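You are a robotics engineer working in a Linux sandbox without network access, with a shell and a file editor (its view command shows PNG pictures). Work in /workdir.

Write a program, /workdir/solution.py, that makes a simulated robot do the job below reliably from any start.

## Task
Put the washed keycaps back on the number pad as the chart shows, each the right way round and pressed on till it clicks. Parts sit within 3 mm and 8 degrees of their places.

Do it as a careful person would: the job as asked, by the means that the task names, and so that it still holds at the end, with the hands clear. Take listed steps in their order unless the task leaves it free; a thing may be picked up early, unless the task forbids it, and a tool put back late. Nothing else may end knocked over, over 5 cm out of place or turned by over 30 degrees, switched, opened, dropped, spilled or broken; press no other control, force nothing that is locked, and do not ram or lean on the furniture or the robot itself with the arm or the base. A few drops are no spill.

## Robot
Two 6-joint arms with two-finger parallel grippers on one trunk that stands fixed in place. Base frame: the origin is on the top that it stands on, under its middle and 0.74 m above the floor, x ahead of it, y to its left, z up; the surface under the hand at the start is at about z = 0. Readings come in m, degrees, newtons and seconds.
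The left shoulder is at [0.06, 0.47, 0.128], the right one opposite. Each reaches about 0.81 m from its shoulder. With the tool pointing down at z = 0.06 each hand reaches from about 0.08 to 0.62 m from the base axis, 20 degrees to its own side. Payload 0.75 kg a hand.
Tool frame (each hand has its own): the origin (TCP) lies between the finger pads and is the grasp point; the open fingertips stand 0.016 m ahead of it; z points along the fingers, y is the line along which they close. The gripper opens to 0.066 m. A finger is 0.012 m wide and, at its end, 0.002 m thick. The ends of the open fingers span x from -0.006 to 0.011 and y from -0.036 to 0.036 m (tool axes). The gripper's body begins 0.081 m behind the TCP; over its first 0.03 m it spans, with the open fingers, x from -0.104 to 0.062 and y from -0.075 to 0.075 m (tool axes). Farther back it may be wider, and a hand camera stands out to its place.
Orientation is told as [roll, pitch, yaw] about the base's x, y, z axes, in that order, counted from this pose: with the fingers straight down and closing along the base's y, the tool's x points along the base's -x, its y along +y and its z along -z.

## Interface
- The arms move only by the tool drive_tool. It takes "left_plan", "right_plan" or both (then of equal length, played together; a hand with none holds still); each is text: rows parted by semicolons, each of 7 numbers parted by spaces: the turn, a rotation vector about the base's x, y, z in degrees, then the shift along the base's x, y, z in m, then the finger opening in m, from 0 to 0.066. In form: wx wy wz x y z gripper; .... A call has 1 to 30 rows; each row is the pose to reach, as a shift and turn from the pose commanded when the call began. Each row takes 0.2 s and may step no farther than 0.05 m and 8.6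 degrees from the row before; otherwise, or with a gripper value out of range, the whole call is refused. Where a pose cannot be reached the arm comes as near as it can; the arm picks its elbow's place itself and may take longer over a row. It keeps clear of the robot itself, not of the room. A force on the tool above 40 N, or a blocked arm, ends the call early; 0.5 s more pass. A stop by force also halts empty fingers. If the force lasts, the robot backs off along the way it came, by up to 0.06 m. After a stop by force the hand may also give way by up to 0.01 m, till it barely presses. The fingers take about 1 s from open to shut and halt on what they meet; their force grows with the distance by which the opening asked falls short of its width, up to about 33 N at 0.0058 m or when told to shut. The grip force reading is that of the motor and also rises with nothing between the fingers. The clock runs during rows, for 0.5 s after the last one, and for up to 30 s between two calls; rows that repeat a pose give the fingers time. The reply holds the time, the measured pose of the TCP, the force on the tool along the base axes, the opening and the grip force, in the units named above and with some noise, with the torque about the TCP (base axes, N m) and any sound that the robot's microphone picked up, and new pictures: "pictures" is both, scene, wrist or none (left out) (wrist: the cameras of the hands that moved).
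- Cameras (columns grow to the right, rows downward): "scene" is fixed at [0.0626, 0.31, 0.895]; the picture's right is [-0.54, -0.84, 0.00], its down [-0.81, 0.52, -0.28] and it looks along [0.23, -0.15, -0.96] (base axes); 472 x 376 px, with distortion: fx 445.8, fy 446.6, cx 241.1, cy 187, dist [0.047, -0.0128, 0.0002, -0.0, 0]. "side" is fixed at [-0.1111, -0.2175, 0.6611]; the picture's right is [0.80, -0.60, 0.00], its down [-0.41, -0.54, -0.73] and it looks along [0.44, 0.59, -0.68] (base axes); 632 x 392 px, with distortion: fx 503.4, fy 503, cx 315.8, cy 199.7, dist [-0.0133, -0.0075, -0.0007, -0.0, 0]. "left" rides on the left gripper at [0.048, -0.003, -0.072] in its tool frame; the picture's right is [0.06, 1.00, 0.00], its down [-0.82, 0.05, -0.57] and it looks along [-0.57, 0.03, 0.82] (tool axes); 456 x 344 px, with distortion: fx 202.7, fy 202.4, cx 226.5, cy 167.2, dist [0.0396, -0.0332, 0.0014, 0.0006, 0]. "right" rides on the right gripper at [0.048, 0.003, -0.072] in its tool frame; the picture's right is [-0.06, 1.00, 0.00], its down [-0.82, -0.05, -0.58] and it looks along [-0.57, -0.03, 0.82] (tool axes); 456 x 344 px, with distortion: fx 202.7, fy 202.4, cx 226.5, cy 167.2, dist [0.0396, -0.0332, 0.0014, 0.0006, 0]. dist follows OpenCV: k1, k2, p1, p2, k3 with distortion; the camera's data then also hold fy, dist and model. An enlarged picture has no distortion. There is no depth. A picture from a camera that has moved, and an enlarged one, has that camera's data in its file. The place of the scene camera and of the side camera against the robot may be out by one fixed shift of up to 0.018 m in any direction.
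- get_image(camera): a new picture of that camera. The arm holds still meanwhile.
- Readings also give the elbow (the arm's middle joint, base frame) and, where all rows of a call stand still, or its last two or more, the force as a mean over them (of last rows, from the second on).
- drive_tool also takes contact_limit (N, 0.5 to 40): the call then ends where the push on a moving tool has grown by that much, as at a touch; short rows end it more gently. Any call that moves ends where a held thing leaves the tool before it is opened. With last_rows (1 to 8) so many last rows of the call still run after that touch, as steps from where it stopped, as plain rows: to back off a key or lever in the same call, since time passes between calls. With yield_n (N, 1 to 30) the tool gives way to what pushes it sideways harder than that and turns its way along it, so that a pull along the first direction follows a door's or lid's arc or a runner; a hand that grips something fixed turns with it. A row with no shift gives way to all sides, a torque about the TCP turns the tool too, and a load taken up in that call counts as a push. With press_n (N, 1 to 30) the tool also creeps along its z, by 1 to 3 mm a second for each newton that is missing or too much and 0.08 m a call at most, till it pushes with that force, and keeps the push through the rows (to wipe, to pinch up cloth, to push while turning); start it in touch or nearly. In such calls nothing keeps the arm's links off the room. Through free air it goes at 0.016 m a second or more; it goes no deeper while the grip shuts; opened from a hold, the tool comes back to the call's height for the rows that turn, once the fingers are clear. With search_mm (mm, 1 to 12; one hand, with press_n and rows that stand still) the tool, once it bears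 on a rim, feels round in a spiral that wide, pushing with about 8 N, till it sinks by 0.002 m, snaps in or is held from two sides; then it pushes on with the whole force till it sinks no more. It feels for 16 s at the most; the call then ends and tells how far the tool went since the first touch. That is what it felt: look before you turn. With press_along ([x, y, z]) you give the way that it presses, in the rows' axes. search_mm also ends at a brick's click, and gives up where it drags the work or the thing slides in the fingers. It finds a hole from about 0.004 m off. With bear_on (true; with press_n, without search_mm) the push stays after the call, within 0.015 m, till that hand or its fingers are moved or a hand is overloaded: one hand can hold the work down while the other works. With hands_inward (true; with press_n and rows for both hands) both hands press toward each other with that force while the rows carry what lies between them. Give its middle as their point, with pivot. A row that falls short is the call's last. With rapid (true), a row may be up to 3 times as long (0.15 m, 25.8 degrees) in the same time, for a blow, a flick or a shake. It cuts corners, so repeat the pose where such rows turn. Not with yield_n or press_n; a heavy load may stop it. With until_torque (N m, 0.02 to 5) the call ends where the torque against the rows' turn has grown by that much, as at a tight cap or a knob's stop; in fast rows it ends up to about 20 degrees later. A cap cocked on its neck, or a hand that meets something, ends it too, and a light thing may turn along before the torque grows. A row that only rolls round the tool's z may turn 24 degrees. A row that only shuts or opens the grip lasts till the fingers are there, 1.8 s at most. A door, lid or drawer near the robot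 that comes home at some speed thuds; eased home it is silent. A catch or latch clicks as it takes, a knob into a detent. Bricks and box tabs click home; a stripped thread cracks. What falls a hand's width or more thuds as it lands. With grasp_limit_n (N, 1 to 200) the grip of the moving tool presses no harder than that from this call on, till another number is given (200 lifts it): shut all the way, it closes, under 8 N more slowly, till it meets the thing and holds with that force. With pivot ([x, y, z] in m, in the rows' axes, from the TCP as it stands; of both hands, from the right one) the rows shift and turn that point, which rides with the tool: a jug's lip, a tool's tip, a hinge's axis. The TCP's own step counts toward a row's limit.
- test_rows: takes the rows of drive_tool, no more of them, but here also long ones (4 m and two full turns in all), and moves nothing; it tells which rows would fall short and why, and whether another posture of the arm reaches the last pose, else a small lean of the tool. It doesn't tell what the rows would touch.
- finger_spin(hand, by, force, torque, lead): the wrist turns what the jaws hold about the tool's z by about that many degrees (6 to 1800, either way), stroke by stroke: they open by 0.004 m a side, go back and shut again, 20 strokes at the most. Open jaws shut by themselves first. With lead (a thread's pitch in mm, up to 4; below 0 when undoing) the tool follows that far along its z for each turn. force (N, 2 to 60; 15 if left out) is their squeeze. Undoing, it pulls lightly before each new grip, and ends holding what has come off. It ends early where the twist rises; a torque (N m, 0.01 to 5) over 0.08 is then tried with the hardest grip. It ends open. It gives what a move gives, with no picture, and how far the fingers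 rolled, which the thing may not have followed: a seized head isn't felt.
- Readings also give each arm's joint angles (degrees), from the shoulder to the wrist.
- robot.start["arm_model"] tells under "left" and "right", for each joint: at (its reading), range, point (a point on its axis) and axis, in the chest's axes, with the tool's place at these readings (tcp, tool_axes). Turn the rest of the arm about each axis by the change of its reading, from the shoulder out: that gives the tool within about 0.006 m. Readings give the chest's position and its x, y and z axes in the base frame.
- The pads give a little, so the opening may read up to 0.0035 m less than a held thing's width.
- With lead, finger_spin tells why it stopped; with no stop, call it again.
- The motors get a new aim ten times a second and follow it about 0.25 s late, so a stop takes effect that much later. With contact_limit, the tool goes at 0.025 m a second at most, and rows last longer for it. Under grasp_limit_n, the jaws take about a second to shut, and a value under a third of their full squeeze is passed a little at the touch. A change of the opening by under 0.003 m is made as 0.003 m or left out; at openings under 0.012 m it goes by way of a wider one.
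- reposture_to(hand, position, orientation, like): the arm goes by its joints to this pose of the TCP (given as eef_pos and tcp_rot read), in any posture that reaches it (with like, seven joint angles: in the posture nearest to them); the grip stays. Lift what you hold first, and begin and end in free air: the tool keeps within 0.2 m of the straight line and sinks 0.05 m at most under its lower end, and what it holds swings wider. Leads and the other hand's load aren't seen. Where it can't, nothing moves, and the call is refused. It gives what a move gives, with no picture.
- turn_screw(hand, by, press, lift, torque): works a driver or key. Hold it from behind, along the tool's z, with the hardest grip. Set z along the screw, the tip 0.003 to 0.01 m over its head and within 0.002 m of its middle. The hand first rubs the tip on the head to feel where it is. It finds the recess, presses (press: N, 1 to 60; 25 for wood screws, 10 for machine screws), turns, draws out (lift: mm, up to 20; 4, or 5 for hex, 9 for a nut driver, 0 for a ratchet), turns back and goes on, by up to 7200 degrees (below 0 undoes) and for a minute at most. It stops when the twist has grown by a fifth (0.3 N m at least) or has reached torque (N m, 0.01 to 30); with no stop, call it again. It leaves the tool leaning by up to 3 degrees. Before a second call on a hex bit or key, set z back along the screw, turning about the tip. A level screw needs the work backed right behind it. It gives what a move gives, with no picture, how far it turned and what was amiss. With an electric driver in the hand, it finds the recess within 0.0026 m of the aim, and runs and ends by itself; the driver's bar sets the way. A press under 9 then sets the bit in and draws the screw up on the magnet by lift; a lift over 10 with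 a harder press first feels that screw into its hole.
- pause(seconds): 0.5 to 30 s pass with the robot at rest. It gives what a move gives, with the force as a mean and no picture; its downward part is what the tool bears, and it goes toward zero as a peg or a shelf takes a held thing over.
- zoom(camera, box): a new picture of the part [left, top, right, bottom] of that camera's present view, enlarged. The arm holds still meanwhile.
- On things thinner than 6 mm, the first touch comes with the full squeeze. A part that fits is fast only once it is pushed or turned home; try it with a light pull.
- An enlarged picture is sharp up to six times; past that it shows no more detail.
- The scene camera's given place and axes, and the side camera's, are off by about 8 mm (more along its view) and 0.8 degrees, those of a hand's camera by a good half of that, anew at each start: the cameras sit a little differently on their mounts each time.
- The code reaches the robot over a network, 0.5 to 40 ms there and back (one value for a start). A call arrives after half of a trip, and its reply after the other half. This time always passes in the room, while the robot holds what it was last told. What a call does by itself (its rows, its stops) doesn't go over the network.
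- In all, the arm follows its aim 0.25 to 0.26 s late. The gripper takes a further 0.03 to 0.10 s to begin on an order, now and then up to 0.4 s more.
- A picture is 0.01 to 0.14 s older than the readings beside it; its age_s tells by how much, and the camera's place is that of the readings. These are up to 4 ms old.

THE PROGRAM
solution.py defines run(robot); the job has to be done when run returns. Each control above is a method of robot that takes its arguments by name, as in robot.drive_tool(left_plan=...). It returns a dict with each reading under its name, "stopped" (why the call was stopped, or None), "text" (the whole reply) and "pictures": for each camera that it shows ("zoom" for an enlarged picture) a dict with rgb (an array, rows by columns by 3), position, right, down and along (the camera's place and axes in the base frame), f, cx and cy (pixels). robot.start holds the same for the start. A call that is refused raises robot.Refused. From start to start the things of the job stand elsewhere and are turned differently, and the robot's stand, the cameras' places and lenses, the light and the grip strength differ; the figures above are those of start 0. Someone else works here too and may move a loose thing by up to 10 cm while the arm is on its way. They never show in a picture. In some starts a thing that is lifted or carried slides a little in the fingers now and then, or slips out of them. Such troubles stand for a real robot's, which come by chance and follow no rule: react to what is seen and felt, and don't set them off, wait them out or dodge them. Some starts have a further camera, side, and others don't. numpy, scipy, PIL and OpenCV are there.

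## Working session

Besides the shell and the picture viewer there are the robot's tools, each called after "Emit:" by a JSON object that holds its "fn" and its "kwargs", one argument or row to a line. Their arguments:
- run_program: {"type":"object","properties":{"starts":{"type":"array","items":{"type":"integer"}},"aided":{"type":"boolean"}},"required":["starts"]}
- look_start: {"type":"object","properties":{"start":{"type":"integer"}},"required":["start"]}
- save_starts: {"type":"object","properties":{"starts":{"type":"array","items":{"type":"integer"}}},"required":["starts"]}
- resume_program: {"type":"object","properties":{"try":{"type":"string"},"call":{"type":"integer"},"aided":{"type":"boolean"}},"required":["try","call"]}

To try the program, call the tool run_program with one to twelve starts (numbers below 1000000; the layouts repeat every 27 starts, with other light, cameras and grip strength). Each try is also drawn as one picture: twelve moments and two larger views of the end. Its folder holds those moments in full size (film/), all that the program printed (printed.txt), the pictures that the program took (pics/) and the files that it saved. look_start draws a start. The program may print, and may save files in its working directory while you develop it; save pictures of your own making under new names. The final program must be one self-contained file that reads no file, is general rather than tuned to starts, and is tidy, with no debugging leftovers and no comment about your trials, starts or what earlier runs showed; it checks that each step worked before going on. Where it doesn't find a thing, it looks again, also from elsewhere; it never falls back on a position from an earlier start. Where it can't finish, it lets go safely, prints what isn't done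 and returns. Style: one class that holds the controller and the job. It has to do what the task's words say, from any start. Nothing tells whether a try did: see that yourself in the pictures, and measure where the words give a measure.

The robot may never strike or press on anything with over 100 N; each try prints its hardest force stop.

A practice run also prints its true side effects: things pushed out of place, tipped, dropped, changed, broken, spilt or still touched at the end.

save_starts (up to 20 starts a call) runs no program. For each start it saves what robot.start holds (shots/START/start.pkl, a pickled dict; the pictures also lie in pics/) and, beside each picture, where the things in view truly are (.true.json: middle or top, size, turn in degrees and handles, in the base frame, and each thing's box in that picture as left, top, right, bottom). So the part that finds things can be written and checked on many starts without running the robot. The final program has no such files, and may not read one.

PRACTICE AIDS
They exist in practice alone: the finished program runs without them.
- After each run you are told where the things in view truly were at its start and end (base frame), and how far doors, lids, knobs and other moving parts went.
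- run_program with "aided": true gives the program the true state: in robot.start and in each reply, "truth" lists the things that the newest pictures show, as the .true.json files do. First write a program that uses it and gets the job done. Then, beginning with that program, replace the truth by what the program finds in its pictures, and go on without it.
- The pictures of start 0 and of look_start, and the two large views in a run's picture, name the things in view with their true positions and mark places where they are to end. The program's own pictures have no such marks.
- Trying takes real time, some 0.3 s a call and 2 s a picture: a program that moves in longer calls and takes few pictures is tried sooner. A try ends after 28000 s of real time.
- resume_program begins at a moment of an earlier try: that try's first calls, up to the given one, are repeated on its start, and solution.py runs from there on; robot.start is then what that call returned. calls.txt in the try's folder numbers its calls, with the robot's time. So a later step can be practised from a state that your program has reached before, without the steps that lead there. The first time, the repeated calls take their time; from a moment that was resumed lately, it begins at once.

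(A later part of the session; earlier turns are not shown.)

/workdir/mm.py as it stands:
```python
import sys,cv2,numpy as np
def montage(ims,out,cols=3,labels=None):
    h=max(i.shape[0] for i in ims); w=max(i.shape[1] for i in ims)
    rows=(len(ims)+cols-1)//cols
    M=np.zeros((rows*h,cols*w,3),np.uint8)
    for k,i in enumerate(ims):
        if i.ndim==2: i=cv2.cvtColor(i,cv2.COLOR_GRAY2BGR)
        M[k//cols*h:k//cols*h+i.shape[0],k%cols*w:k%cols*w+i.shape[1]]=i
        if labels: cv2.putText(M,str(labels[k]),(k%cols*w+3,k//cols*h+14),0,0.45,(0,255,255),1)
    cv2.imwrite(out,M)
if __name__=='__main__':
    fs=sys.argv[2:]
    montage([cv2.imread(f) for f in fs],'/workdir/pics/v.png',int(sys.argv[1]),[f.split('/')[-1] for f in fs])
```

```bash
cd /workdir && cat src/30_look.py src/40_caps.py
```

```text
    # ------------------------------------------------------------------ pictures

    def full_view(self, q):
        """What the hand camera would take in at these joints, without the picture."""
        return SimpleNamespace(camera=self.camera(q), f=self.lens['f'], centre=np.array([self.lens['cx'], self.lens['cy']]))

    def snap(self, point=None, span=0.0):
        """An enlarged picture that spans so many metres round a point, or the whole view."""
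        size = np.array(self.lens['rgb'].shape[1::-1])
        view = self.full_view(self.q)
        corner, box, depth = np.zeros(2), size, view.camera[2, 3]
        if point is not None:
            depth = carry(inv(view.camera), point)[2]
            box = size * np.clip(view.f * span / depth / size[1], 1 / 6, 1)
            corner = np.clip(project(view, point) - box / 2, 0, size - box)
        reply = self.robot.zoom(camera='left', box=[int(round(v)) for v in (*corner, *corner + box)])
        picture = reply['pictures']['zoom']
        return self.develop(SimpleNamespace(
            rgb=picture['rgb'].astype(np.float32), f=picture['f'], centre=np.array([picture['cx'], picture['cy']]),
            camera=view.camera, q=self.q.copy(), pixel=depth / picture['f']))

    def viewpoint(self, point, distance, yaw, tilt=10 * DEG, roll=0.0, aside=0.0):
        """Joints at which the camera sees a point from that distance, clear of the fingers; or None."""
        hand = turn(z=yaw) @ turn(y=tilt) @ turn(x=roll) @ DOWN
        camera = hand @ inv(self.hand()) @ self.camera(self.q)
        ray = np.array([aside, -0.46, 1])
        hand[:3, 3] = point - carry(camera, ray / norm(ray) * distance)
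        q = self.joints_for(hand) if hand[2, 3] > TRAVEL_Z else None
        return q if q is not None and self.clearance(q) > 15 * MM else None

    def look_at(self, point, distance, span, attempt=0):
        """Brings the camera over a point and takes a picture. Later attempts look from other sides."""
        yaw = yaw_of(self.hand() @ DOWN) + attempt * 100 * DEG
        choices = itertools.product((0, 30, -30, 60, -60, 90, -90, 120, -120, 150, -150, 180), (10, -5, 25, -20, 40))
        for swing, tilt in sorted(choices, key=lambda c: abs(c[0]) + 5 * abs(c[1] - 10)):
            q = self.viewpoint(point, distance, yaw + swing * DEG, tilt * DEG)
            if q is not None and self.travel(q):
                return self.snap(point, span)
        return None

    def look_round(self, point, distance, span):
        """Pictures of a point from above and from up to four sides."""
        views = [self.look_at(point, distance, span)]
        yaw = yaw_of(self.hand() @ DOWN)
        for tilt, aside in ((-25, 0), (0, 0.55), (25, 0), (0, -0.55)):
            for share, swing in itertools.product((1, 0.6), (0, 25, -25)):
                q = self.viewpoint(point, distance, yaw + swing * DEG, (10 + share * tilt) * DEG, 0, share * aside)
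                if q is not None and self.travel(q):
                    views.append(self.snap(point, span))
                    break
        return [view for view in views if view]

    # ------------------------------------------------------------------ the pad

    @staticmethod
    def red_spots(view):
        """Middles, in pixels, of the red patches that have the size of a switch's slider."""
        red, green, blue = cv2.split(blur(view.rgb, 0.7))
        excess = red - green - np.abs(green - blue)
        reach = int(view.f * 0.01 / view.camera[2, 3]) * 2 + 1
        peak = cv2.dilate(excess, np.ones((reach, reach), np.uint8))
        mask = (excess > 0.4 * peak) & (excess > 12) & (excess > 0.17 * red)
        spots = []
        for contour in cv2.findContours(mask.astype(np.uint8), cv2.RETR_EXTERNAL, cv2.CHAIN_APPROX_SIMPLE)[0]:
            pixels = contour[:, 0]
            if np.any(pixels.min(0) == 0) or np.any(pixels.max(0) + 1 == mask.shape[::-1]):
                continue
            rim = pixels[:, None] + np.array([[0.4, 0], [-0.4, 0], [0, 0.4], [0, -0.4]])
            hull = cv2.convexHull(rim.reshape(-1, 2).astype(np.float32))[:, 0]
            area = cv2.contourArea((on_level(view, hull, SLIDER_Z)[:, :2] / SLIDER_WIDTH).astype(np.float32))
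            moments = cv2.moments(hull)
            if 0.5 < area < 1.8:
                spots.append([moments['m10'] / moments['m00'], moments['m01'] / moments['m00'], area])
        spots = np.reshape(spots, (-1, 3))
        return spots[spots[:, 2] > 0.8 * np.median(spots[:, 2]), :2] if len(spots) else spots[:, :2]

    @staticmethod
    def stem_bias(view, pad, name):
        """How far the stem, seen aslant, draws a red patch's middle off that of the slider (pixels)."""
        outline = project(view, carry(pad, SITES[name] + RED_OUTLINE))
        moments = cv2.moments(cv2.convexHull(outline.astype(np.float32)))
        middle = project(view, carry(pad, SITES[name] + [0, 0, SLIDER_Z]))
        return np.array([moments['m10'], moments['m01']]) / moments['m00'] - middle

    def match_keys(self, view):
        """Lays the pattern of the keys over the bare switches and the seated caps in a view.

        Returns the pad's rough pose and, for each key that is made out, where it is seen. Complex numbers stand for
        places on the table here.
        """
        pixels = self.red_spots(view)
        spots = on_level(view, pixels, SLIDER_Z) @ PLANAR
        caps = self.read_caps(view, shift(z=SEAT_Z)) if self.seated else {}
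        caps = {name: pose for name, pose in caps.items() if name in self.seated}
        sites = {name: site @ PLANAR for name, site in SITES.items()}
        bare = [name for name in CHART if name not in self.seated]
        pads = [self.pad] + [pose @ shift(*-SITES[name]) for name, pose in caps.items()]
        trials = [(np.exp(1j * yaw_of(pad)), pad[:3, 3] @ PLANAR) for pad in pads]
        trials += [((b - a) / (t - s), a - s * (b - a) / (t - s))
                   for a, b in itertools.combinations(spots, 2) if abs(abs(b - a) / PITCH - 1) < 0.2
                   for s, t in itertools.permutations(map(sites.get, bare), 2) if abs(t - s) < 1.01 * PITCH]
        spins, origins = np.array(trials).T[..., None]
        marks = {name: pose[None, :3, 3] @ PLANAR for name, pose in caps.items()}
        marks.update({name: spots for name in bare if len(spots)})
        gaps = {name: np.abs(sites[name] * spins + origins - marks[name]) for name in marks}
        best = np.argmax(sum(gap.min(1) < 4 * MM for gap in gaps.values()))
        pad = flat(origins[best, 0].real, origins[best, 0].imag, np.angle(spins[best, 0]))
        askew = [name for name, pose in caps.items() if abs(difference(pose, pad)[5]) > 8 * DEG]
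        return pad, {name: caps[name][:3, 3] if name in caps else
                     on_level(view, pixels[gap[best].argmin()] - self.stem_bias(view, pad, name), SLIDER_Z)[0]
                     for name, gap in gaps.items() if gap[best].min() < 4 * MM and name not in askew}

    def track_pad(self, view):
        """Updates the pad's pose from a view and returns the keys made out; none if the view leaves it in doubt."""
        pad, found = self.match_keys(view)
        stayed = norm(difference(pad, self.pad) * [1, 1, 1, 0.05, 0.05, 0.05]) < 5 * MM
        if len(found) + 2 * len(self.seated & set(found)) < (3 if stayed else 14):
            return {}
        sites, seen = np.array([SITES[name] for name in found]), np.array(list(found.values()))

        def misses(values):
            return np.r_[(carry(pad @ flat(*values), sites) - seen)[:, :2].ravel(), 0.01 * values[2]] / MM

        self.pad = pad @ flat(*least_squares(misses, np.zeros(3), loss='soft_l1', f_scale=0.15, x_scale=[MM, MM, DEG]).x)
        return found

    def look_at_pad(self, side=0):
        """Has a look at the whole pad, and looks round for it if it has been moved. Returns the keys made out."""
        middle = carry(self.pad, [0, 0, STEM_Z])
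        ring = [middle + 0.085 * np.array([np.cos(angle), np.sin(angle), 0]) for angle in np.arange(0, 360, 45) * DEG]
        for attempt, place in enumerate([middle, middle] + ring):
            view = self.look_at(place, 0.24, 0.15 if attempt else 0.125, attempt == 1 if attempt else side)
            pad, found = self.match_keys(view) if view else (None, {})
            if 3 <= len(found) < len(CHART) - 4:
                view = self.look_at(carry(pad, [0, 0, STEM_Z]), 0.24, 0.15)
            found = self.track_pad(view) if view else {}
            if len(found) >= len(CHART) - 6:
                return found
        raise RuntimeError('the number pad is lost from sight')

    # ------------------------------------------------------------------ calibration

    def adjust(self, sightings):
        """Fits the arm's errors and the pad's pose to the views of the switches. Tells whether all of them agree."""
        spread = np.r_[1 * DEG, 1 * DEG, 1 * DEG, [4 * DEG] * 3, [15 * MM] * 3, [0.3 * DEG] * 3,
                       [0.2 * DEG] * 3, [4 * MM] * 3, [0.5 * DEG] * 3]

        def misses(values):
            errors, pad = values[:-3], flat(*values[-3:])
            parts = [0.3 * errors / spread, 100 * difference(self.true_tool(HOME, errors), self.tool(HOME))[:2]]
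            for view, found in sightings:
                points = carry(pad, [SITES[name] + [0, 0, SLIDER_Z] for name in found])
                pixels = project(view, points, self.camera(view.q, errors))
                parts.append((pixels - project(view, list(found.values()))).ravel() * 200 / view.f)
            return parts

        fit = least_squares(lambda values: np.concatenate(misses(values)),
                            np.r_[self.errors, self.pad[:2, 3], yaw_of(self.pad)], loss='soft_l1', f_scale=0.5,
                            x_scale=np.r_[spread, 0.01, 0.01, 0.05], max_nfev=20).x
        self.errors, self.pad = fit[:-3], flat(*fit[-3:])
        return all(np.median(np.abs(part)) < 1.2 for part in misses(fit)[2:])

    def overview(self):
        """Wide pictures of the bench from high up, taken one by one as they are asked for."""
        for azimuth, roll in ((45, 45), (45, 135), (25, -45), (65, 0), (45, -120)):
            if self.travel(np.array([azimuth, -5, 98, 0, 92, roll]) * DEG):
                yield self.snap()

    def find_bare_pad(self, wide_views):
        """Goes to where the wide pictures show the most red specks, until all switches are made out there."""
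        places = []
        for view in wide_views:
            spots = on_level(view, self.red_spots(view), SLIDER_Z)
            for spot in spots:
                near = spots[norm(spots - spot, axis=1) < 0.06]
                places.append((len(near), near.mean(0)))
        places.sort(key=lambda place: -place[0])
        for attempt, (_, place) in enumerate(places[:40:5]):
            view = self.look_at(place, 0.26, 0.17, attempt)
            pad, found = self.match_keys(view) if view else (None, {})
            if len(found) >= len(CHART) - 1:
                self.pad, self.chart_x = pad, max(self.chart_x, pad[0, 3] + 0.07)
                return view, found
        return None

    def circle_pad(self):
        """Views of the pad from many postures, each with the switches made out in it."""
        toward = self.pad[:2, 3] - self.arm.points[1, :2]
        for swing, tilt, roll, aside, distance in CALIBRATION_VIEWS:
            middle = carry(self.pad, [0, 0, SLIDER_Z])
            yaw = np.arctan2(toward[1], toward[0]) + swing * DEG
            for share in (1, 0.5, 0):
                q = self.viewpoint(middle, distance, yaw, (10 + share * tilt) * DEG, share * roll * DEG, share * aside)
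                if q is not None and self.travel(q):
                    view = self.snap(middle, 0.115)
                    pad, found = self.match_keys(view)
                    if len(found) >= 13 and norm(difference(pad, self.pad)[3:]) < 15 * DEG:
                        yield view, found
                    break

    def calibrate(self, views_needed):
        """Finds how far the arm and its camera are from their readings. It fails if the pad is moved meanwhile."""
        self.errors = np.zeros_like(self.errors)
        wide_views = list(itertools.islice(self.overview(), 4))
        self.measure_friction()
        sightings = [self.find_bare_pad(wide_views)]
        if not sightings[0] or not self.adjust(sightings):
            return False
        for sighting in self.circle_pad():
            sightings.append(sighting)
            if not self.adjust(sightings):
                return False
        return len(sightings) >= views_needed

    # ------------------------------------------------------------------ reading caps

    @staticmethod
    def draw_faces():
        """The ink on the top face of each cap."""
        legends = np.frombuffer(zlib.decompress(base64.b64decode(LEGENDS)), np.uint8).reshape(-1, 42, 48)
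        faces = {}
        for name, legend in zip(CHART, legends):
            wider, deeper = EXTRA[name]
            columns, rows = 48 + round(wider / LEGEND_STEP), 50 + round(deeper / LEGEND_STEP)
            aside, ahead = np.meshgrid(np.arange(columns) - (columns - 1) / 2, np.arange(rows) - (rows - 1) / 2)
            along = (BAR_LENGTH + wider) / 2 / LEGEND_STEP - np.abs(aside)
            across = BAR_WIDTH / 2 / LEGEND_STEP - np.abs(ahead - (BAR_AHEAD + deeper / 2) / LEGEND_STEP)
            face = np.clip(along + 0.5, 0, 1) * np.clip(across + 0.5, 0, 1)
            face[:42, columns // 2 - 24:columns // 2 + 24] = legend / 5
            faces[name] = face.astype(np.float32)
        return faces

    @staticmethod
    def develop(view):
        """Adds to a view its ink: the share of the red light that thin dark strokes swallow."""
        light = blur(((view.rgb[..., 0] + 2) / 255) ** 2.2, max(0.1 * MM / view.pixel, 0.5))
        reach = int(3 * MM / view.pixel) | 1
        darkness = 1 - light / cv2.morphologyEx(light, cv2.MORPH_CLOSE, np.ones((reach, reach), np.uint8))
        shading = float(min(0.035 * MM / view.pixel, 0.2))
        view.ink = np.maximum(darkness - shading, 0)
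        return view

    @staticmethod
    def bars(view, plane):
        """Pose and length of what may be a cap's bar in a plane: a straight stroke with a blank strip in front."""
        scale = view.pixel / (0.2 * MM)
        shades = cv2.resize(view.ink, None, fx=scale, fy=scale, interpolation=cv2.INTER_CUBIC)
        edges = cv2.createLineSegmentDetector().detect(np.clip(shades * 200, 0, 255).astype(np.uint8))[0]
        if edges is None:
            return
        ends = on_level(relative(view, plane), (edges.reshape(-1, 2) + 0.5) / scale - 0.5, 0) @ [1, 1j, 0]
        for left, right in ends.reshape(-1, 2):
            middle, length = (left + right) / 2, abs(right - left)
            if 6 * MM < length < 12 * MM or 21 * MM < length < 35 * MM:
                bar = plane @ flat(middle.real, middle.imag, np.angle(right - left)) @ shift(y=BAR_WIDTH * 0.7)
                profile = rectify(view, view.ink, bar, (24, 9), LEGEND_STEP).mean(1)
                if profile[4] - profile[-1] > 0.15 and profile[3:6].max() > profile[:2].min() + 0.03:
                    yield bar, length

    def faces_compared(self, view, name, pose, sigma):
        """A cap's face as seen at a pose and as it should look, equally blurred."""
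        face = self.faces[name]
        return (blur(rectify(view, view.ink, pose, face.shape[::-1], LEGEND_STEP), sigma),
                blur(face, np.hypot(sigma, view.pixel / LEGEND_STEP)))

    def likeness(self, view, name, pose, sigma=1.2):
        """Correlation of the face seen with the cap's own: the worst of the whole, the legend and the bar."""
        seen, drawn = self.faces_compared(view, name, pose, sigma)
        return min(unit(seen[part, 1:-1]) @ unit(drawn[part, 1:-1]) for part in (np.s_[1:], np.s_[2:-10], np.s_[-12:]))

    def plain_face(self, view, name, pose, shadow):
        """Whether a face lies wholly in the picture and has one colour, but for a shadow, wherever it has no print."""
        face = self.faces[name]
        colours = rectify(view, view.rgb, pose, face.shape[::-1], LEGEND_STEP)[blur(face, 2) < 0.03]
        dark, middle, light = np.percentile(colours, [3, 50, 97], axis=0)
        orange = middle[0] > 2 * middle[2]
        return dark[0] > shadow * light[0] and orange == (name == 'enter')

    def fit_legend(self, view, name, pose, free):
        """Moves a cap's pose along its free axes till its legend covers the one seen."""
        steps = np.diag([0.08 * MM] * 3 + [0.8 * DEG] * 3)[list(free)]

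        def seen(at, sigma):
            return unit(blur(rectify(view, view.ink, at, self.faces[name].shape[::-1], LEGEND_STEP), sigma))

        for sigma in np.repeat([4, 2, 1], len(free) // 2 + 1):
            here, drawn = map(unit, self.faces_compared(view, name, pose, sigma))
            slopes = np.array([seen(pose @ motion(step), sigma) - seen(pose @ motion(-step), sigma) for step in steps]) / 2
            damping = (3e-5 if sigma > 1 else 1e-6) * np.eye(len(steps))
            move = np.linalg.solve(slopes @ slopes.T + damping, slopes @ (drawn - here))
            pose = pose @ motion(move @ steps / max(1, np.abs(move).max() / 15))
        return pose

    def read_caps(self, view, plane, names=CHART, free=LEVEL):
        """The poses of those of the named caps whose tops a view shows in or near a plane."""
        readings, caps = [], {}
        for bar, length in self.bars(view, plane):
            guesses = {name: bar @ shift(y=BAR_AHEAD + EXTRA[name][1] / 2)
                       for name in names if (length > 17 * MM) == (EXTRA[name][0] > 0)}
            scores = {name: self.likeness(view, name, guess, 3) for name, guess in guesses.items()}
            for name in sorted(scores, key=scores.get)[-4:]:
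                if scores[name] > (0.5 if free is LEVEL else 0.2):
                    pose = self.fit_legend(view, name, guesses[name], free)
                    readings.append((self.likeness(view, name, pose), name, pose))
        for score, name, pose in sorted(readings, key=lambda reading: -reading[0]):
            alone = all(norm(pose[:3, 3] - other[:3, 3]) > 12 * MM for other in caps.values())
            if score > 0.78 and alone and name not in caps and self.plain_face(view, name, pose, 0.25 if score > 0.9 else 0.6):
                caps[name] = pose
        return caps
```

```bash
cd /workdir && cat src/45_find.py
```

```text
    # ------------------------------------------------------------------ caps that have fallen

    @staticmethod
    def edge_fields(view):
        """The edges in a view at each blur: pairs of numbers whose angle is twice that of the slope of the light."""
        light = blur(np.log(view.rgb + 15), max(0.25 * MM / view.pixel, 0.7))
        slope = (cv2.Sobel(light, -1, 1, 0) + 1j * cv2.Sobel(light, -1, 0, 1)) * max(0.35 * MM / view.pixel, 1)
        doubled = np.mean(slope ** 2, axis=2)
        reach = int(1.2 * MM / view.pixel) * 2 + 1
        doubled /= np.sqrt(np.abs(doubled) * cv2.dilate(np.abs(doubled), np.ones((reach, reach), np.uint8))) + 0.015
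        field = np.dstack([doubled.real, doubled.imag]).astype(np.float32)
        return {sigma: blur(field, sigma / view.pixel) * float(np.hypot(1, sigma / (0.35 * MM))) for sigma in BLURS}

    @staticmethod
    def outline_scores(view, name, middles, sigma):
        """How plainly a view shows the edges of a cap, for many poses of its middle: 1 at best."""
        corners = carry(inv(MIDDLE), CORNERS[name]) @ middles[:, :3, :3].transpose(0, 2, 1) + middles[:, None, :3, 3]
        pixels = (project(view, corners) @ [1, 1j]).astype(np.complex64)
        a, b, c = pixels[:, FACES].transpose(2, 0, 1)
        facing = ((b - a) * np.conj(c - a)).imag > 0
        start, run = pixels[:, EDGES[:, 0]], pixels[:, EDGES[:, 1]] - pixels[:, EDGES[:, 0]]
        weights = np.array([0, 1, 0.6])[facing[:, EDGES[:, 2:]].sum(2)] * np.abs(run)
        samples = (start[..., None] + run[..., None] * np.linspace(0.1, 0.9, 6, dtype=np.float32)).reshape(len(run), -1)
        found = cv2.remap(view.edges[sigma], samples.real.copy(), samples.imag.copy(), cv2.INTER_LINEAR)
        along = -(found.view(np.complex64).reshape(*run.shape, -1) * np.exp(-2j * np.angle(run))[..., None]).real
        return np.sum(weights * np.tanh(2 * along).mean(2), axis=1) / weights.sum(1)

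    @staticmethod
    def resting_poses(name):
        """Poses of the middle of a cap that lies on the table at the origin: on its side, or upside down."""
        poses = []
        for tilt, turns in ((np.arctan2(2 * CAP_HEIGHT, TOP_WIDTH - CAP_WIDTH), 24), (np.pi, 12)):
            lying = turn(y=tilt) if EXTRA[name][1] else turn(x=tilt)
            height = -carry(lying @ inv(MIDDLE), CORNERS[name])[:, 2].min()
            poses += [flat(0, 0, 15 * DEG * k, height) @ lying for k in range(turns)]
        return poses

    @staticmethod
    def any_poses(name):
        """Poses at the origin, turned every way that makes a difference to the cap's outline."""
        return [turn(z=azimuth) @ turn(x=tilt) @ turn(z=spin) for tilt in np.linspace(0, np.pi, 10)
                for azimuth in np.linspace(0, 2 * np.pi, max(1, round(16 * np.sin(tilt))), endpoint=False)
                for spin in np.arange(8 if EXTRA[name].any() else 4) * np.pi / 8]

    def rough_outlines(self, views, name, places, poses):
        """Tries each pose at each place, view after view with fewer of them, and keeps the best few of each spot."""
        rated, kept = [], []
        for pose, some in itertools.product(poses, np.array_split(places, len(places) // 10000 + 1)):
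            middles, scores = np.repeat([pose], len(some), axis=0), np.zeros(len(some))
            middles[:, :3, 3] += some
            for view in views:
                scores += self.outline_scores(view, name, middles, BLURS[0])
                best = np.argsort(-scores)[:max(20, len(scores) // 5)]
                middles, scores = middles[best], scores[best]
            rated += zip(scores[:100], middles)
        for _, middle in sorted(rated, key=lambda entry: -entry[0])[:2000]:
            if len(kept) < 60 and sum(norm((middle - other)[:3, 3]) < 8 * MM for other in kept) < 4 + 2 * len(views):
                kept.append(middle)
        return np.array(kept)

    def fit_outlines(self, views, name, places, poses, free):
        """Scores and poses at which the views may show a cap, the best first."""
        if not len(views) or not len(places):
            return []
        for view in views:
            view.edges = self.edge_fields(view)
        middles = self.rough_outlines(views, name, places, poses)
        for sigma in np.repeat(BLURS, len(free)):
            steps = self.random.normal(0, 1.1 * sigma / np.sqrt(len(free)), (30 * len(middles), 6))
            steps[::30] = 0
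            steps *= np.isin(range(6), free)
            trials = np.repeat(middles, 30, axis=0)
            trials[:, :3, 3] += steps[:, :3]
            trials[:, :3, :3] = Rotation.from_rotvec(steps[:, 3:] / (10 * MM)).as_matrix() @ trials[:, :3, :3]
            scores = np.mean([self.outline_scores(view, name, trials, sigma) for view in views], axis=0).reshape(-1, 30)
            middles = trials[30 * np.arange(len(scores)) + scores.argmax(1)]
        fits = []
        for score, middle in sorted(zip(scores.max(1), middles), key=lambda entry: -entry[0]):
            pose = middle @ inv(MIDDLE)
            if all(norm((pose - other)[:3, 3]) > 15 * MM for _, other in fits) and self.could_be(views[0], name, pose):
                fits.append((score, pose))
        return fits

    def could_be(self, view, name, pose):
        """Whether there is room for a cap at a pose, and the view shows its colour there."""
        inner = carry(pose @ MIDDLE, 0.75 * carry(inv(MIDDLE), CORNERS[name]))
        mask = np.zeros(view.rgb.shape[:2], np.uint8)
        cv2.fillConvexPoly(mask, cv2.convexHull(np.round(project(view, inner)).astype(np.int32)), 1)
        red, green, blue = np.log(blur(view.rgb, 1)[mask > 0] + 10).T
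        matches = red - blue > 0.5 if name == 'enter' else np.hypot(red - green - 0.03, green - blue - 0.03) < 0.27
        room = min(self.room_at(name, np.vstack([inner, inner.mean(0)])), inner[:, 2].min() + 3 * MM)
        return room > 0 and matches.sum() > 0.88 * len(matches)

    def room_at(self, name, points):
        """Least distance of points from the pad's body and from all caps but one."""
        caps = {other: self.on_stem(other, SEAT_Z) for other in self.seated} | self.loose
        blocks = [(pose, (CAP_WIDTH - 1 * MM + EXTRA[other]) / 2) for other, pose in caps.items() if other != name]
        return min(box_distance(points, *block) for block in blocks + [(self.pad @ PAD_TOP, PAD_HALF)])

    def examine(self, name, guess):
        """Looks closely and from several sides at what may be a fallen cap, and records it if it is one."""
        middle = (guess @ MIDDLE)[:3, 3]
        if any(norm(middle - place) < 10 * MM for place in self.ruled_out):
            return
        views = self.look_round(middle, 0.19, 0.075)
        for view in views:
            self.note_caps(view)
        places = middle + np.array(list(itertools.product(range(-6, 7, 3), repeat=3))) * MM
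        fits = [] if name in self.loose else self.fit_outlines(views, name, places, self.any_poses(name), ANY_WAY)
        if fits and fits[0][0] > 0.48 + 0.3 / len(views):
            self.loose[name], self.last_seen[name] = fits[0][1], middle
            self.fallen.add(name)

    # ------------------------------------------------------------------ finding things

    def note_caps(self, view):
        """Records the caps that a view shows upright on the table."""
        for name, pose in self.read_caps(view, shift(z=CAP_HEIGHT)).items():
            if name not in self.seated and box_distance(pose[None, :3, 3], self.pad @ PAD_TOP, PAD_HALF) > 0:
                self.loose[name], self.last_seen[name] = pose, pose[:3, 3]
                self.fallen.discard(name)
                self.chart_x = max(self.chart_x, pose[0, 3] + 0.018)
                self.wall_y = max(self.wall_y, pose[1, 3] + 0.05)
                self.neighbour_y = min(self.neighbour_y, pose[1, 3] - 0.03)

    def suspects(self, view, name):
        """Scores and poses of what may be a cap that has tumbled on the table: it makes edges that run several ways."""
        field = self.edge_fields(view)[BLURS[-1]]
        size = (6 * MM + EXTRA[name].max() / 3) / view.pixel
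        busy = blur(norm(field, axis=2), size) - norm(blur(field, size), axis=2)
        step = round(2 * MM / view.pixel)
        places = on_level(view, step * np.argwhere(busy[::step, ::step] > np.median(busy) + 0.015)[:, ::-1], 8 * MM)
        places = places[np.any(np.abs(carry(inv(self.pad @ PAD_TOP), places)[:, :2]) > PAD_HALF, axis=1)]
        fits = self.fit_outlines([view], name, places * [1, 1, 0], self.resting_poses(name), LEVEL)
        return [(score, pose) for score, pose in fits if score > 0.6]

    def in_sight(self, point):
        """Whether the camera has a good view of a point from where it is."""
        view = self.full_view(self.q)
        ray = point - view.camera[:3, 3]
        column, row = (project(view, point) - view.centre) / view.f
        margin = 0.06 / norm(ray)
        return (abs(column) < 1.1 - margin and -0.8 + margin < row < -0.2 - margin
                and norm(ray) < 0.45 and ray[2] < -0.75 * norm(ray))

    def sweep(self, near, side=0):
        """Pictures of the bench, tile by tile outward from a place, taken as they are asked for."""
        tiles = [np.array([near[0] + 0.1 * i, near[1] + 0.1 * j, CAP_HEIGHT])
                 for i, j in sorted(itertools.product(range(-7, 8), repeat=2), key=norm)]
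        tiles = [tile for tile in tiles if -0.03 < tile[0] < 0.56 and -0.16 < tile[1] < 0.6
                 and 0.05 < norm(tile[:2] - self.arm.points[1, :2]) < 0.75]
        taken = 0
        while tiles:
            taken += 1
            index = next((i for i, tile in enumerate(tiles[:3 * taken - 2]) if self.in_sight(tile)), None)
            tile = tiles.pop(index or 0)
            view = self.look_at(tile, 0.34, 0.15, side) if index is None else self.snap(tile, 0.15)
            if view:
                self.note_caps(view)
                yield view

    def search_table(self, name, side):
        """Looks over the bench till a cap is found. Faint signs of it are followed up last."""
        faint = []
        for view in self.sweep(self.last_seen.get(name, self.pad[:3, 3]) + 0.04 * side, side):
            for score, pose in [] if name in self.loose else self.suspects(view, name):
                if score < 0.8:
                    faint.append((score, pose))
                elif name not in self.loose:
                    self.examine(name, pose)
            if name in self.loose:
                return
        for _, pose in sorted(faint, key=lambda entry: -entry[0])[:5]:
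            if name not in self.loose:
                self.examine(name, pose)

    def search_pad(self, name):
        """Looks for a cap that has come to lie on the pad or leans on it."""
        self.look_at_pad()
        views = self.look_round(carry(self.pad, [0, 6 * MM, STEM_Z]), 0.23, 0.16)
        if any(self.seen_on_stem(name, view) for view in views):
            return
        grid = np.array(list(itertools.product(range(-56, 57, 4), range(-64, 77, 4), range(9, 44, 4)))) * MM
        places = np.array([place for place in carry(self.pad, grid) if 3 * MM < self.room_at(name, [place]) < 20 * MM])
        for score, pose in self.fit_outlines(views, name, places, self.any_poses(name), ANY_WAY)[:2]:
            if score > 0.62 and name not in self.loose:
                self.examine(name, pose)

    def find(self, name):
        """Tells whether a cap is known to lie loose, after a search if need be."""
        last = self.last_seen.get(name, np.zeros(3))
        over_pad = last[2] > 0.02 and norm(last[:2] - self.pad[:2, 3]) < 0.13
        for side in range(2):
            if name not in {*self.loose, *self.seated} and (over_pad or side):
                self.search_pad(name)
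            if name not in {*self.loose, *self.seated}:
                self.search_table(name, side)
        return name in self.loose
```

```bash
cd /workdir && cat src/50_job.py src/99_tail.py
```

```text
    # ------------------------------------------------------------------ picking up

    def on_stem(self, name, height=RIM_Z):
        return self.pad @ shift(*SITES[name]) @ shift(z=height)

    @staticmethod
    def backed_off(hand, height=None):
        """The hand drawn back along its fingers to a height, or else till the camera has a view of the place."""
        height = height or max(TRAVEL_Z, hand[2, 3] + 45 * MM)
        return hand @ shift(z=(height - hand[2, 3]) / hand[2, 2])

    @staticmethod
    def width_across(name, grip):
        """Width of a cap's foot along the line on which the fingers close."""
        return CAP_WIDTH + EXTRA[name][np.abs(grip[:2, 1]).argmax()]

    def finger_room(self, name, hand, opening, sides=(-1, 1)):
        """Least distance of the fingers from the table, the pad, its switches and the other caps."""
        fingers = carry(hand, [[x * (FINGER_END / 2 + 0.2 * back), y * (opening / 2 + 1.3 * MM + 0.15 * back), -back]
                               for x in (-1, 0, 1) for y in sides for back in np.array([0, 5, 12, 25]) * MM])
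        switches = [box_distance(fingers, self.on_stem(key, STEM_Z - 1.5 * MM), 6 * MM) for key in CHART]
        return min(self.room_at(name, fingers), *switches, fingers[:, 2].min() + 1 * MM)

    def neighbours(self, name, grip):
        """How many of the fingers that hold a cap so come between it and a seated one."""
        hand, width = self.on_stem(name, SEAT_Z) @ grip, self.width_across(name, grip)
        return sum(int(self.finger_room(name, hand, width, [side]) < 1.5 * MM) for side in (-1, 1))

    def held_well(self, name, allowance=0.0):
        """Whether the fingers reach down a cap's walls far enough to press it on, and no farther than they may."""
        grip = inv(self.held)
        depth = FINGER_END / 2 * abs(grip[2, 0]) - grip[2, 3]
        return LEAST_DEPTH < depth < WEDGE_DEPTHS[self.neighbours(name, grip)] + allowance

    def awkwardness(self, hand):
        """How ill a pose of the hand and the way down to it suit the arm: 0 at best, infinite if they are not possible."""
        postures = [self.joints_for(pose) for pose in (hand, self.backed_off(hand))]
        if any(q is None for q in postures):
            return np.inf
        room = min(map(self.clearance, postures))
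        stretch = max(0, 50 * DEG - postures[0][2]) / (8 * DEG)
        return max(0, 15 * MM - room) / (3 * MM) + stretch if room > -3 * MM else np.inf

    def hands_round(self, name, depth):
        """Poses of the hand with two opposite walls of a loose cap between the fingers' lowest corners."""
        middle = self.loose[name] @ MIDDLE
        for side, lean in itertools.product(np.arange(0, 360, 90) * DEG, np.arange(-40, 41, 10) * DEG):
            x, y, z = (middle @ turn(z=side))[:3, 1]
            corner = FINGER_END / 2 * np.sin(lean)
            if abs(z) < 0.72:
                across = shift(*middle[:3, 3]) @ turn(z=np.arctan2(-x, y)) @ turn(x=np.clip(z, -25 * DEG, 25 * DEG))
                yield across @ shift(-corner, 0, 0.85 * abs(corner) + CAP_HEIGHT / 2 - depth) @ turn(y=lean) @ DOWN

    def grips(self, name):
        """The ways to take a cap, the best first: the hand's pose in the cap's frame, and the fingers' opening."""
        cap, fallen, rated = self.loose[name], name in self.fallen, []
        for extra in (0, 4 * MM) if fallen else (0,):
            for hand in self.hands_round(name, GRIP_DEPTH + extra):
                grip, cost = inv(cap) @ hand, self.awkwardness(hand)
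                if cost == np.inf:
                    continue
                cost += tilt_of(grip @ DOWN) / (10 * DEG) + abs(self.joints_for(hand)[5] - self.q[5]) / 5
                cost += 1.5 * sum(norm(difference(hand, tried) * [10, 10, 10, 1, 1, 1]) < 0.2 for tried in self.tried)
                if fallen:
                    cost += tilt_of(grip @ DOWN) / (10 * DEG) + 10 * abs(hand[2, 1]) + 20 * abs(grip[2, 1]) - 400 * extra
                else:
                    cost += min(self.awkwardness(self.on_stem(name) @ grip), 10) + self.neighbours(name, grip) ** 2
                width = self.width_across(name, grip)
                for play in (8 * MM, 3 * MM) if tilt_of(cap) > 15 * DEG or extra else (8 * MM, 3 * MM, -1 * MM):
                    tight = max(0, 3 * MM - self.finger_room(name, hand, width + play))
                    rated.append((cost + width / PITCH + (1.5 * tight - 0.4 * play) / MM, grip, width + play))
        return [entry[1:] for entry in sorted(rated, key=lambda entry: entry[0])]

    def hover(self, hand, wary=True):
        """Goes to stand over a pose of the hand, if the arm can get there and go on down to it."""
        above, below = self.joints_for(self.backed_off(hand)), self.joints_for(hand @ shift(z=3 * MM))
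        return above is not None and below is not None and self.travel(above, [below] if wary else [])

    def draw_near(self, hand, gap=12 * MM):
        self.move_to(self.backed_off(hand, hand[2, 3] + gap))

    def check_place(self, name, close):
        """Looks at a loose cap from where the hand is: it must lie about as it was last seen."""
        before = self.loose.pop(name)
        view = self.snap(before[:3, 3], 0.05 if close else 0.07)
        if name in self.fallen:
            shifts = np.array(list(itertools.product(range(-6, 7, 2), range(-6, 7, 2), [0]))) * MM
            fits = self.fit_outlines([view], name, shifts, [before @ MIDDLE], LEVEL)
            self.loose.update({name: pose for score, pose in fits[:1] if score > 0.5})
        else:
            self.note_caps(view)
            if name in self.loose and close:
                self.loose.update(self.read_caps(view, self.loose[name], [name], PARALLEL))
        moved = difference(self.loose[name], before) if name in self.loose else np.ones(6)
        if norm(moved[:3]) > 8 * MM or norm(moved[3:]) > 10 * DEG:
            raise RuntimeError('it is no longer where it was seen')

    def approach(self, name):
        """Goes to stand over a loose cap, and returns the grip by which to take it."""
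        for wary, (grip, opening) in itertools.product((True, False), self.grips(name)):
            self.opening = opening
            if self.hover(self.loose[name] @ grip, wary):
                self.tried.append(self.loose[name] @ grip)
                self.check_place(name, close=False)
                return grip
        self.ruled_out.append((self.loose.pop(name) @ MIDDLE)[:3, 3])
        raise RuntimeError('the arm cannot get at it')

    def pick_up(self, name):
        grip = self.approach(name)
        opening = self.opening
        for tolerance in (1.5 * MM, 2 * MM, 4 * MM):
            self.draw_near(self.loose[name] @ grip, (20 if name in self.fallen else 12) * MM)
            self.check_place(name, close=True)
            miss = self.descend(self.loose[name] @ grip)
            if abs(miss[2]) < tolerance and norm(miss[:2]) < 3.5 * MM:
                break
        else:
            raise RuntimeError('the hand does not get down to it')
        self.set_opening(self.width_across(name, grip) - SQUEEZE)
        self.held = inv(self.hand()) @ self.loose[name]
        self.held[1, 3] = 0
        if not self.gripping() or not (name in self.fallen or self.held_well(name)):
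            self.let_go(opening)
            raise RuntimeError('the fingers did not get a good hold of it')
        del self.loose[name]
        self.clicked.discard(name)
        self.rise()

    def descend(self, goal):
        """Takes the hand along its fingers down to a pose, unless it meets something. Returns by how much it misses."""
        for step in range(8):
            hand = self.hand()
            gap, aside = hand[2, 3] - goal[2, 3], norm((hand - self.backed_off(goal, hand[2, 3]))[:2, 3])
            if gap < 1.1 * MM or self.push() > 9:
                break
            drop = 9 * MM if aside < 2.5 * MM or step > 2 else 2 * MM
            gap, gain = (max(3.5 * MM, gap - drop), 0.8) if gap > 5 * MM else (0.3 * MM, 0.6)
            self.lower(self.backed_off(goal, goal[2, 3] + gap), 0, gain)
        return (self.hand() - goal)[:3, 3]

    def gripping(self):
        """Whether something of a cap's width keeps the fingers from closing."""
        lost = 'left the tool' in (self.reply['stopped'] or '')
        return 0.3 * MM < self.reply['left_gripper_width'] - self.opening < SQUEEZE + 1.5 * MM and not lost

    def check_grip(self):
        if not self.gripping():
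            raise RuntimeError('it slipped out of the fingers')

    def measure_held(self, name):
        """Sees how the cap sits in the fingers. A legend tells little about tilt, so it must show one plainly."""
        self.check_grip()
        expected = self.hand() @ self.held
        view = self.snap(expected[:3, 3], 0.028 + EXTRA[name].max())
        poses = [self.read_caps(view, expected, [name], free).get(name) for free in (PARALLEL, ANY_WAY)]
        scores = [0 if pose is None else self.likeness(view, name, pose) for pose in poses]
        if not any(scores):
            raise RuntimeError('it is not seen in the fingers')
        self.held = inv(self.hand()) @ poses[int(scores[1] > scores[0] + 0.004)]

    def let_go(self, opening):
        self.held = None
        self.set_opening(opening)

    def rise(self):
        """Lifts the hand clear: straight up at first, then back along its fingers."""
        hand = self.hand()
        if hand[2, 3] < TRAVEL_Z - 6 * MM:
            lifted = shift(z=12 * MM) @ hand
            poses = [lifted, self.backed_off(lifted, max(TRAVEL_Z, lifted[2, 3]))]
            path = [self.solve(self.hand, pose, self.q) for pose in poses]
            self.glide([q for q in path if q is not None], 0.02)

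    # ------------------------------------------------------------------ putting down

    def free_places(self):
        """Places on the table where the hand works with ease, those with the most room first."""
        def room(place):
            return min(self.room_at(None, [place]), self.chart_x - 0.08 - place[0], place[1] - self.neighbour_y - 0.06)

        places = [self.arm.points[1] * [1, 1, 0] + reach * np.array([np.cos(angle), -np.sin(angle), 0])
                  for reach in np.arange(0.26, 0.41, 0.02) for angle in np.arange(11, 84, 4) * DEG]
        return sorted(places, key=room, reverse=True)

    def put_down(self, name):
        """Stands the held cap on a free place, as nearly upright as the hand can lean."""
        rated, places = [], self.free_places()[:18:3]
        for place, yaw, lean in itertools.product(places, np.arange(0, 360, 30) * DEG, np.arange(-50, 51, 10) * DEG):
            hand = turn(z=yaw) @ turn(y=lean) @ DOWN
            cap = hand @ self.held
            lowest = min(carry(cap, CORNERS[name])[:, 2].min(), -FINGER_END / 2 * abs(np.sin(lean)) - 1 * MM)
            hand[:3, 3] = place - [*(cap @ MIDDLE)[:2, 3], lowest - 0.7 * MM]
            crowded = max(0, 25 * MM + EXTRA[name].max() / 2 - self.room_at(name, [place]))
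            rated.append((tilt_of(cap) / (5 * DEG) + abs(lean) / (20 * DEG) + crowded / (2 * MM), hand))
        best = min(cost for cost, _ in rated)
        rated = [(cost + self.awkwardness(hand), hand) for cost, hand in rated if cost < best + 5]
        for cost, goal in sorted(rated, key=lambda entry: entry[0]):
            if cost < np.inf and self.hover(goal):
                self.draw_near(goal)
                self.descend(goal)
                cap = self.hand() @ self.held
                self.let_go(self.opening + SQUEEZE + 8 * MM)
                self.last_seen[name] = cap[:3, 3] * [1, 1, 0]
                return self.rise()
        raise RuntimeError('there is no place to put it down')

    # ------------------------------------------------------------------ seating

    def bring_to_stem(self, name):
        """Carries the held cap to just over its stem, with an eye on the keys round it."""
        for _ in range(3):
            self.check_grip()
            before = self.on_stem(name)
            if not self.hover(before @ inv(self.held)):
                raise RuntimeError('it cannot be set on as it is held')
            self.check_grip()
            found = self.track_pad(self.snap(carry(self.pad, SITES[name] * 0.7 + [0, 0, SEAT_Z]), 0.075))
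            if found and norm(difference(self.on_stem(name), before)[:3]) < 8 * MM:
                break
            self.look_at_pad()
        else:
            raise RuntimeError('its switch is not made out')
        for _ in range(3):
            self.move_to(self.on_stem(name, RIM_Z + 15 * MM) @ inv(self.held))
            self.measure_held(name)
            if not self.held_well(name, 0.6 * MM):
                raise RuntimeError('it has slid in the fingers')
            miss = difference(self.on_stem(name), self.hand() @ self.held)
            if norm(miss[:2]) < 4 * MM and norm(miss[3:]) < 3 * DEG:
                break

    def push(self):
        return self.reply['left_ft_force'][2]

    def slip_on(self, name):
        """Lowers the held cap between its neighbours till the stem is in its socket, and tells whether it is."""
        goal = self.on_stem(name) @ inv(self.held)
        miss = (self.hand() - goal)[:3, 3]
        for gap in (11.5, 10.5, 9.5):
            if norm(miss[:2]) > 1.5 * MM:
                miss = self.lower(goal, gap * MM, 0.8)
        self.lower(goal, 6.5 * MM, 0.8)
        free = min(self.push(), 3)
        for gap in (2.8, 1.6, 0.8):
            if self.push() > free + 4.5:
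                return False
            if norm(self.lower(goal, gap * MM)[:2]) < 0.9 * MM:
                break
        miss = self.lower(goal, -2.4 * MM, 0.5)
        for _ in range(7):
            touching = self.push() > free + 4
            if miss[2] < (-1.9 if touching else -1.2) * MM or name in self.clicked:
                return True
            if self.push() > free + 10:
                break
            miss = self.lower(goal, miss[2] + (0.5 if touching else -1) * MM)
        return name in self.clicked

    def press(self, name):
        """Presses straight down, harder and harder till the cap clicks, and eases off again."""
        rest = self.aim
        yielding = -self.jacobian(self.q, carry(self.tool(self.q), TIPS[:3, 3]))[2] / STIFFNESS
        for force in (22, 27, 31, 31):
            if name not in self.clicked:
                self.nudge(yielding * np.clip(force - self.push(), 0, 20), 3)
        self.nudge(rest - self.aim)

    def seen_on_stem(self, name, view):
        """Tells whether a view shows a cap on its own stem, the right way round, and records it if so."""
        top = self.on_stem(name, SEAT_Z + 1 * MM)
        pose = self.read_caps(view, top, [name], PARALLEL).get(name)
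        if pose is None or np.any(np.abs(difference(pose, top)) > [5 * MM] * 3 + [8 * DEG] * 3):
            return False
        self.fallen.discard(name)
        if name in self.clicked:
            self.seated.add(name)
        else:
            self.loose[name] = top
        return True

    def leave_on_stem(self, name):
        """Lifts the fingers off a cap and sees that it stays behind. If they stick, they are worked free."""
        hand, grip = self.hand(), inv(self.held)
        width = self.width_across(name, grip)
        opening = max(self.reply['left_gripper_width'] + (1.6 if name in self.clicked else 3.2) * MM, width - 1 * MM)
        self.let_go(opening if self.neighbours(name, grip) < 2 else width - 2.2 * MM)
        for narrowing, lean in ((2.2, 0), (1.4, 10), (2.6, 15), (0.5, 15), (0, 0)):
            self.move_to(shift(z=20 * MM) @ hand)
            view = self.snap(self.on_stem(name)[:3, 3], 0.05 + EXTRA[name].max())
            if self.seen_on_stem(name, view):
                return
            if name not in self.clicked or not narrowing:
                raise RuntimeError('it is not seen to stay on its stem')
            self.move_to(shift(z=2 * MM) @ hand)
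            self.set_opening(width - SQUEEZE - 2 * MM)
            self.set_opening(width - narrowing * MM)
            for angle in (lean, -lean) if lean else ():
                self.move_to(shift(z=2 * MM) @ hand @ turn(y=angle * DEG))

    def seat(self, name):
        """Sets the held cap on its stem and presses it home."""
        for _ in range(2):
            self.bring_to_stem(name)
            if self.slip_on(name):
                self.opening -= SQUEEZE
                self.press(name)
                return self.leave_on_stem(name)
            self.rise()
        raise RuntimeError('its socket does not find the stem')

    def press_top(self, name):
        """Presses with the fingertips on a cap that stands on its stem. If it will not click, it is to come off again."""
        hands = [self.loose[name] @ turn(z=yaw * DEG) @ turn(y=lean * DEG) @ shift(-np.sign(lean) * FINGER_END / 2) @ DOWN
                 for lean in (0, 15, -15, 30, -30) for yaw in range(0, 360, 45)]
        hands.sort(key=lambda hand: self.awkwardness(hand) + tilt_of(hand @ DOWN) / (10 * DEG))
        self.opening = 5 * MM
        goal = next((hand for hand in hands if self.hover(hand)), None)
        self.fallen.add(name)
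        if goal is not None:
            self.draw_near(goal)
            self.descend(goal)
            self.press(name)
            self.rise()
        if name not in self.clicked:
            raise RuntimeError('it does not click on')
        self.set_opening(30 * MM)
        self.seen_on_stem(name, self.snap(self.loose.pop(name)[:3, 3], 0.04 + EXTRA[name].max()))

    def inspect(self):
        """Looks the pad over, from several sides if need be. A cap that is not seen in its place counts as missing."""
        unseen = set(self.seated)
        for side in (0, 1, 1):
            if unseen:
                unseen -= set(self.look_at_pad(side))
        self.seated -= unseen

    # ------------------------------------------------------------------ the job

    def free_hand(self):
        """Gets the hand empty and clear, however the last step has ended."""
        if self.held is not None and self.name in self.clicked:
            self.leave_on_stem(self.name)
        if self.held is not None and not self.gripping():
            self.let_go(self.reply['left_gripper_width'] + 3.2 * MM)
        self.rise()
        if self.held is not None:
            self.put_down(self.name)

    def advance(self, name):
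        """Takes a cap one step nearer to its seat, and tells whether there was such a step to take."""
        self.free_hand()
        self.name = name
        if name in self.seated or not self.find(name):
            return False
        if name in self.fallen:
            self.pick_up(name)
            self.put_down(name)
        elif self.loose[name][2, 3] > STEM_Z:
            self.press_top(name)
        else:
            self.pick_up(name)
            self.seat(name)
        return True

    def fit(self, name):
        for _ in range(12):
            try:
                if not self.advance(name):
                    return
            except (RuntimeError, self.robot.Refused) as trouble:
                self.setbacks += 1
                if self.setbacks > 40:
                    raise
                print(f'Cap "{name}" needs another try: {trouble}')

    def survey(self):
        for _ in self.sweep(self.pad[:3, 3]):
            if len(self.loose) == len(CHART):
                break
        self.look_at_pad()

    def work(self):
        self.park_right_arm()
        if not any(self.calibrate(views_needed) for views_needed in (11, 10, 8, 6)):
            raise RuntimeError('the arm could not be calibrated on the number pad')
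        self.survey()
        for _ in range(3):
            for name in ORDER:
                self.fit(name)
            self.inspect()
            if len(self.seated) == len(CHART):
                break

    def withdraw(self):
        self.free_hand()
        self.travel(HOME + [45 * DEG, 0, 0, 0, 0, 0])

    def run(self):
        for stage in (self.work, self.withdraw):
            try:
                stage()
            except (RuntimeError, self.robot.Refused) as trouble:
                print(f'The work cannot go on: {trouble}')
        missing = [name for name in CHART if name not in self.seated]
        print('Not pressed on: ' + ', '.join(missing) if missing else 'All caps are pressed on.')


def run(robot):
    KeycapFitter(robot).run()
```

```bash
cd /workdir && cat off.py tracer.py full.py | cut -c1-200 | head -150; ls runs | tail -12
```

```text
from wrap import *
from mm import montage
class Fake:
    class Refused(Exception): pass
    def __init__(s,st): s.start=st
def load(run):
    import glob
    a,_,b=str(run).partition('_'); d=glob.glob(f'/workdir/runs/{int(a):03d}_'+('start'+b if b else '*'))[0]; D=pickle.load(open(d+'/log.pkl','rb')); j=KeycapFitter(Fake(D['log'][0][2]))
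    try: j.__dict__.update(pickle.load(open(d+'/state.pkl','rb')))
    except FileNotFoundError: pass
    return j,D
def bgr(a): return np.clip(a,0,255).astype(np.uint8)[:,:,::-1].copy()
def at(run,call):
    """controller state nearest before a call, with joints as at that call"""
    import glob,re
    a,_,b=str(run).partition('_'); d=glob.glob(f'/workdir/runs/{int(a):03d}_'+('start'+b if b else '*'))[0]
    if at.d!=d: at.D=None; at.D=pickle.load(open(d+'/log.pkl','rb')); at.d=d
    D=at.D
    n=max(k for k in (int(re.findall(r'state(\d+)',f)[0]) for f in glob.glob(d+'/state*.pkl')) if k<=call)
    j=KeycapFitter.__new__(KeycapFitter); j.__dict__.update(pickle.load(open(f'{d}/state{n}.pkl','rb'))); j.faces=j.draw_faces()
    j.reply=[x for n_,k,x in D['log'][:call+1] if 'left_eef_pos' in x][-1]; j.q=j.read_joints(); j.robot=Fake(None)
    return j,D
at.d=None
def view(D,call):
    v=[v for l,v in D['V'] if l.startswith(f'#{call} ')][0]; v=SimpleNamespace(**vars(v)); v.rgb=v.rgb.astype(np.float32); return KeycapFitter.develop(v)
from wrap import *
import traceback
class Traced(KeycapFitter):
    V=[]; steps=[]
    def say(s,*a): print('#%d %.0fs'%(len(s.robot.log)-1,s.reply['time']),s.name,*a,file=open('trace.txt','a'))
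    def tr(s):
        t=truth(s).get(s.name); return '' if t is None else 'TRUE %s %d %d'%((np.array(t['centre'])/MM).astype(int),t['yaw'],t['tilt'])
    def snap(s,*a,**k):
        v=super().snap(*a,**k); s.robot.log[-1][2].pop('pictures',None)
        s.V.append((f'#{len(s.robot.log)-1} {s.name} '+sys._getframe(1).f_code.co_name,SimpleNamespace(**{**vars(v),'rgb':v.rgb.astype(np.uint8),'ink':None}))); return v
    def lower(s,goal,gap,*a):
        m=super().lower(goal,gap,*a); s.steps.append('%.1f:(%.1f %.1f %.1f)%.0fN'%(gap/MM,*m/MM,s.push())); return m
    def flush(s): x=list(s.steps); s.steps.clear(); return x
    def descend(s,g):
        m=super().descend(g); s.steps.append('|'); return m
    def pick_up(s,name):
        s.flush(); super().pick_up(name); s.say('picked',*s.flush(),'w',s.reply['left_gripper_width'],'held',*s.grip())
    def grip(s):
        g=inv(s.held); k=round(np.arctan2(-g[0,1],g[1,1])/np.pi*2); return show(turn(z=-k*np.pi/2)@g@DOWN).round(1),k,'d%.1f'%((FINGER_END/2*abs(g[2,0])-g[2,3])/MM)
    def measure_held(s,name): super().measure_held(name); s.say('   held',*s.grip(),'pad',show(s.pad)[[0,1,5]].round(1))
    def slip_on(s,name): s.flush(); r=super().slip_on(name); s.say('   slip',r,*s.flush()); return r
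    def nudge(s,*a):
        super().nudge(*a)
        if sys._getframe(1).f_code.co_name=='press': s.steps.append('%.1f%s'%(s.hand()[2,3]/MM,np.round(s.reply['left_ft_force']).astype(int)))
    def press(s,name): super().press(name); s.say('   press' if s.held is not None else '   TOP',name in s.clicked,*s.flush())
    def seen_on_stem(s,name,view):
        r=super().seen_on_stem(name,view)
        if not r and sys._getframe(1).f_code.co_name!='<genexpr>': s.say('NOT ON STEM',s.tr())
        return r
    def put_down(s,name): s.flush(); h=s.held; super().put_down(name); s.say('PUT',(s.last_seen[name]/MM).round(),'tilt %.0f'%(tilt_of(s.hand()@h)/DEG),*s.flush(),s.tr())
    def fit_outlines(s,views,*a):
        f=super().fit_outlines(views,*a); who=sys._getframe(1).f_code.co_name
        if who!='suspects' or (f and f[0][0]>.75): s.say('OUTLINE',who,len(views),*['%.2f %s t%.0f'%(c,((p@MIDDLE)[:3,3]/MM).round().astype(int),tilt_of(p)/DEG) for c,p in f[:2]])
        return f
    def find(s,name):
        known=name in s.loose
        if not known: s.say('SEARCH from',(s.last_seen.get(name,np.zeros(3))/MM).round(),s.tr())
        r=super().find(name)
        if not known: s.say('FOUND',r,r and (s.loose[name][:3,3]/MM).round(),name in s.fallen,s.tr())
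        return r
    def calibrate(s,n): r=super().calibrate(n); s.say('calibrated',r,show(s.pad)[[0,1,5]].round(1)); return r
    def survey(s): super().survey(); s.say(len(s.loose),'found')
    def advance(s,name):
        if name not in s.seated: s.keep()
        try: return super().advance(name)
        except (RuntimeError,s.robot.Refused) as e: s.say('TROUBLE',str(e)[:70],*s.flush(),s.tr()); raise
    def keep(s): pickle.dump({k:v for k,v in state(s).items() if k not in('faces',)},open(f'state{len(s.robot.log)-1}.pkl','wb'))
def resume_traced(robot,path):
    r,j=resume(robot,path); j.__class__=Traced; return r,j
import sys; sys.path.insert(0,'/workdir')
from tracer import *
def run(robot):
    r=Spy(robot); j=Traced(r)
    try: j.run()
    finally: r.save(V=j.V)
039_start2
039_start26
039_start4
039_start5
040_start1
040_start14
040_start15
040_start21
040_start22
040_start23
040_start27
040_start7
```

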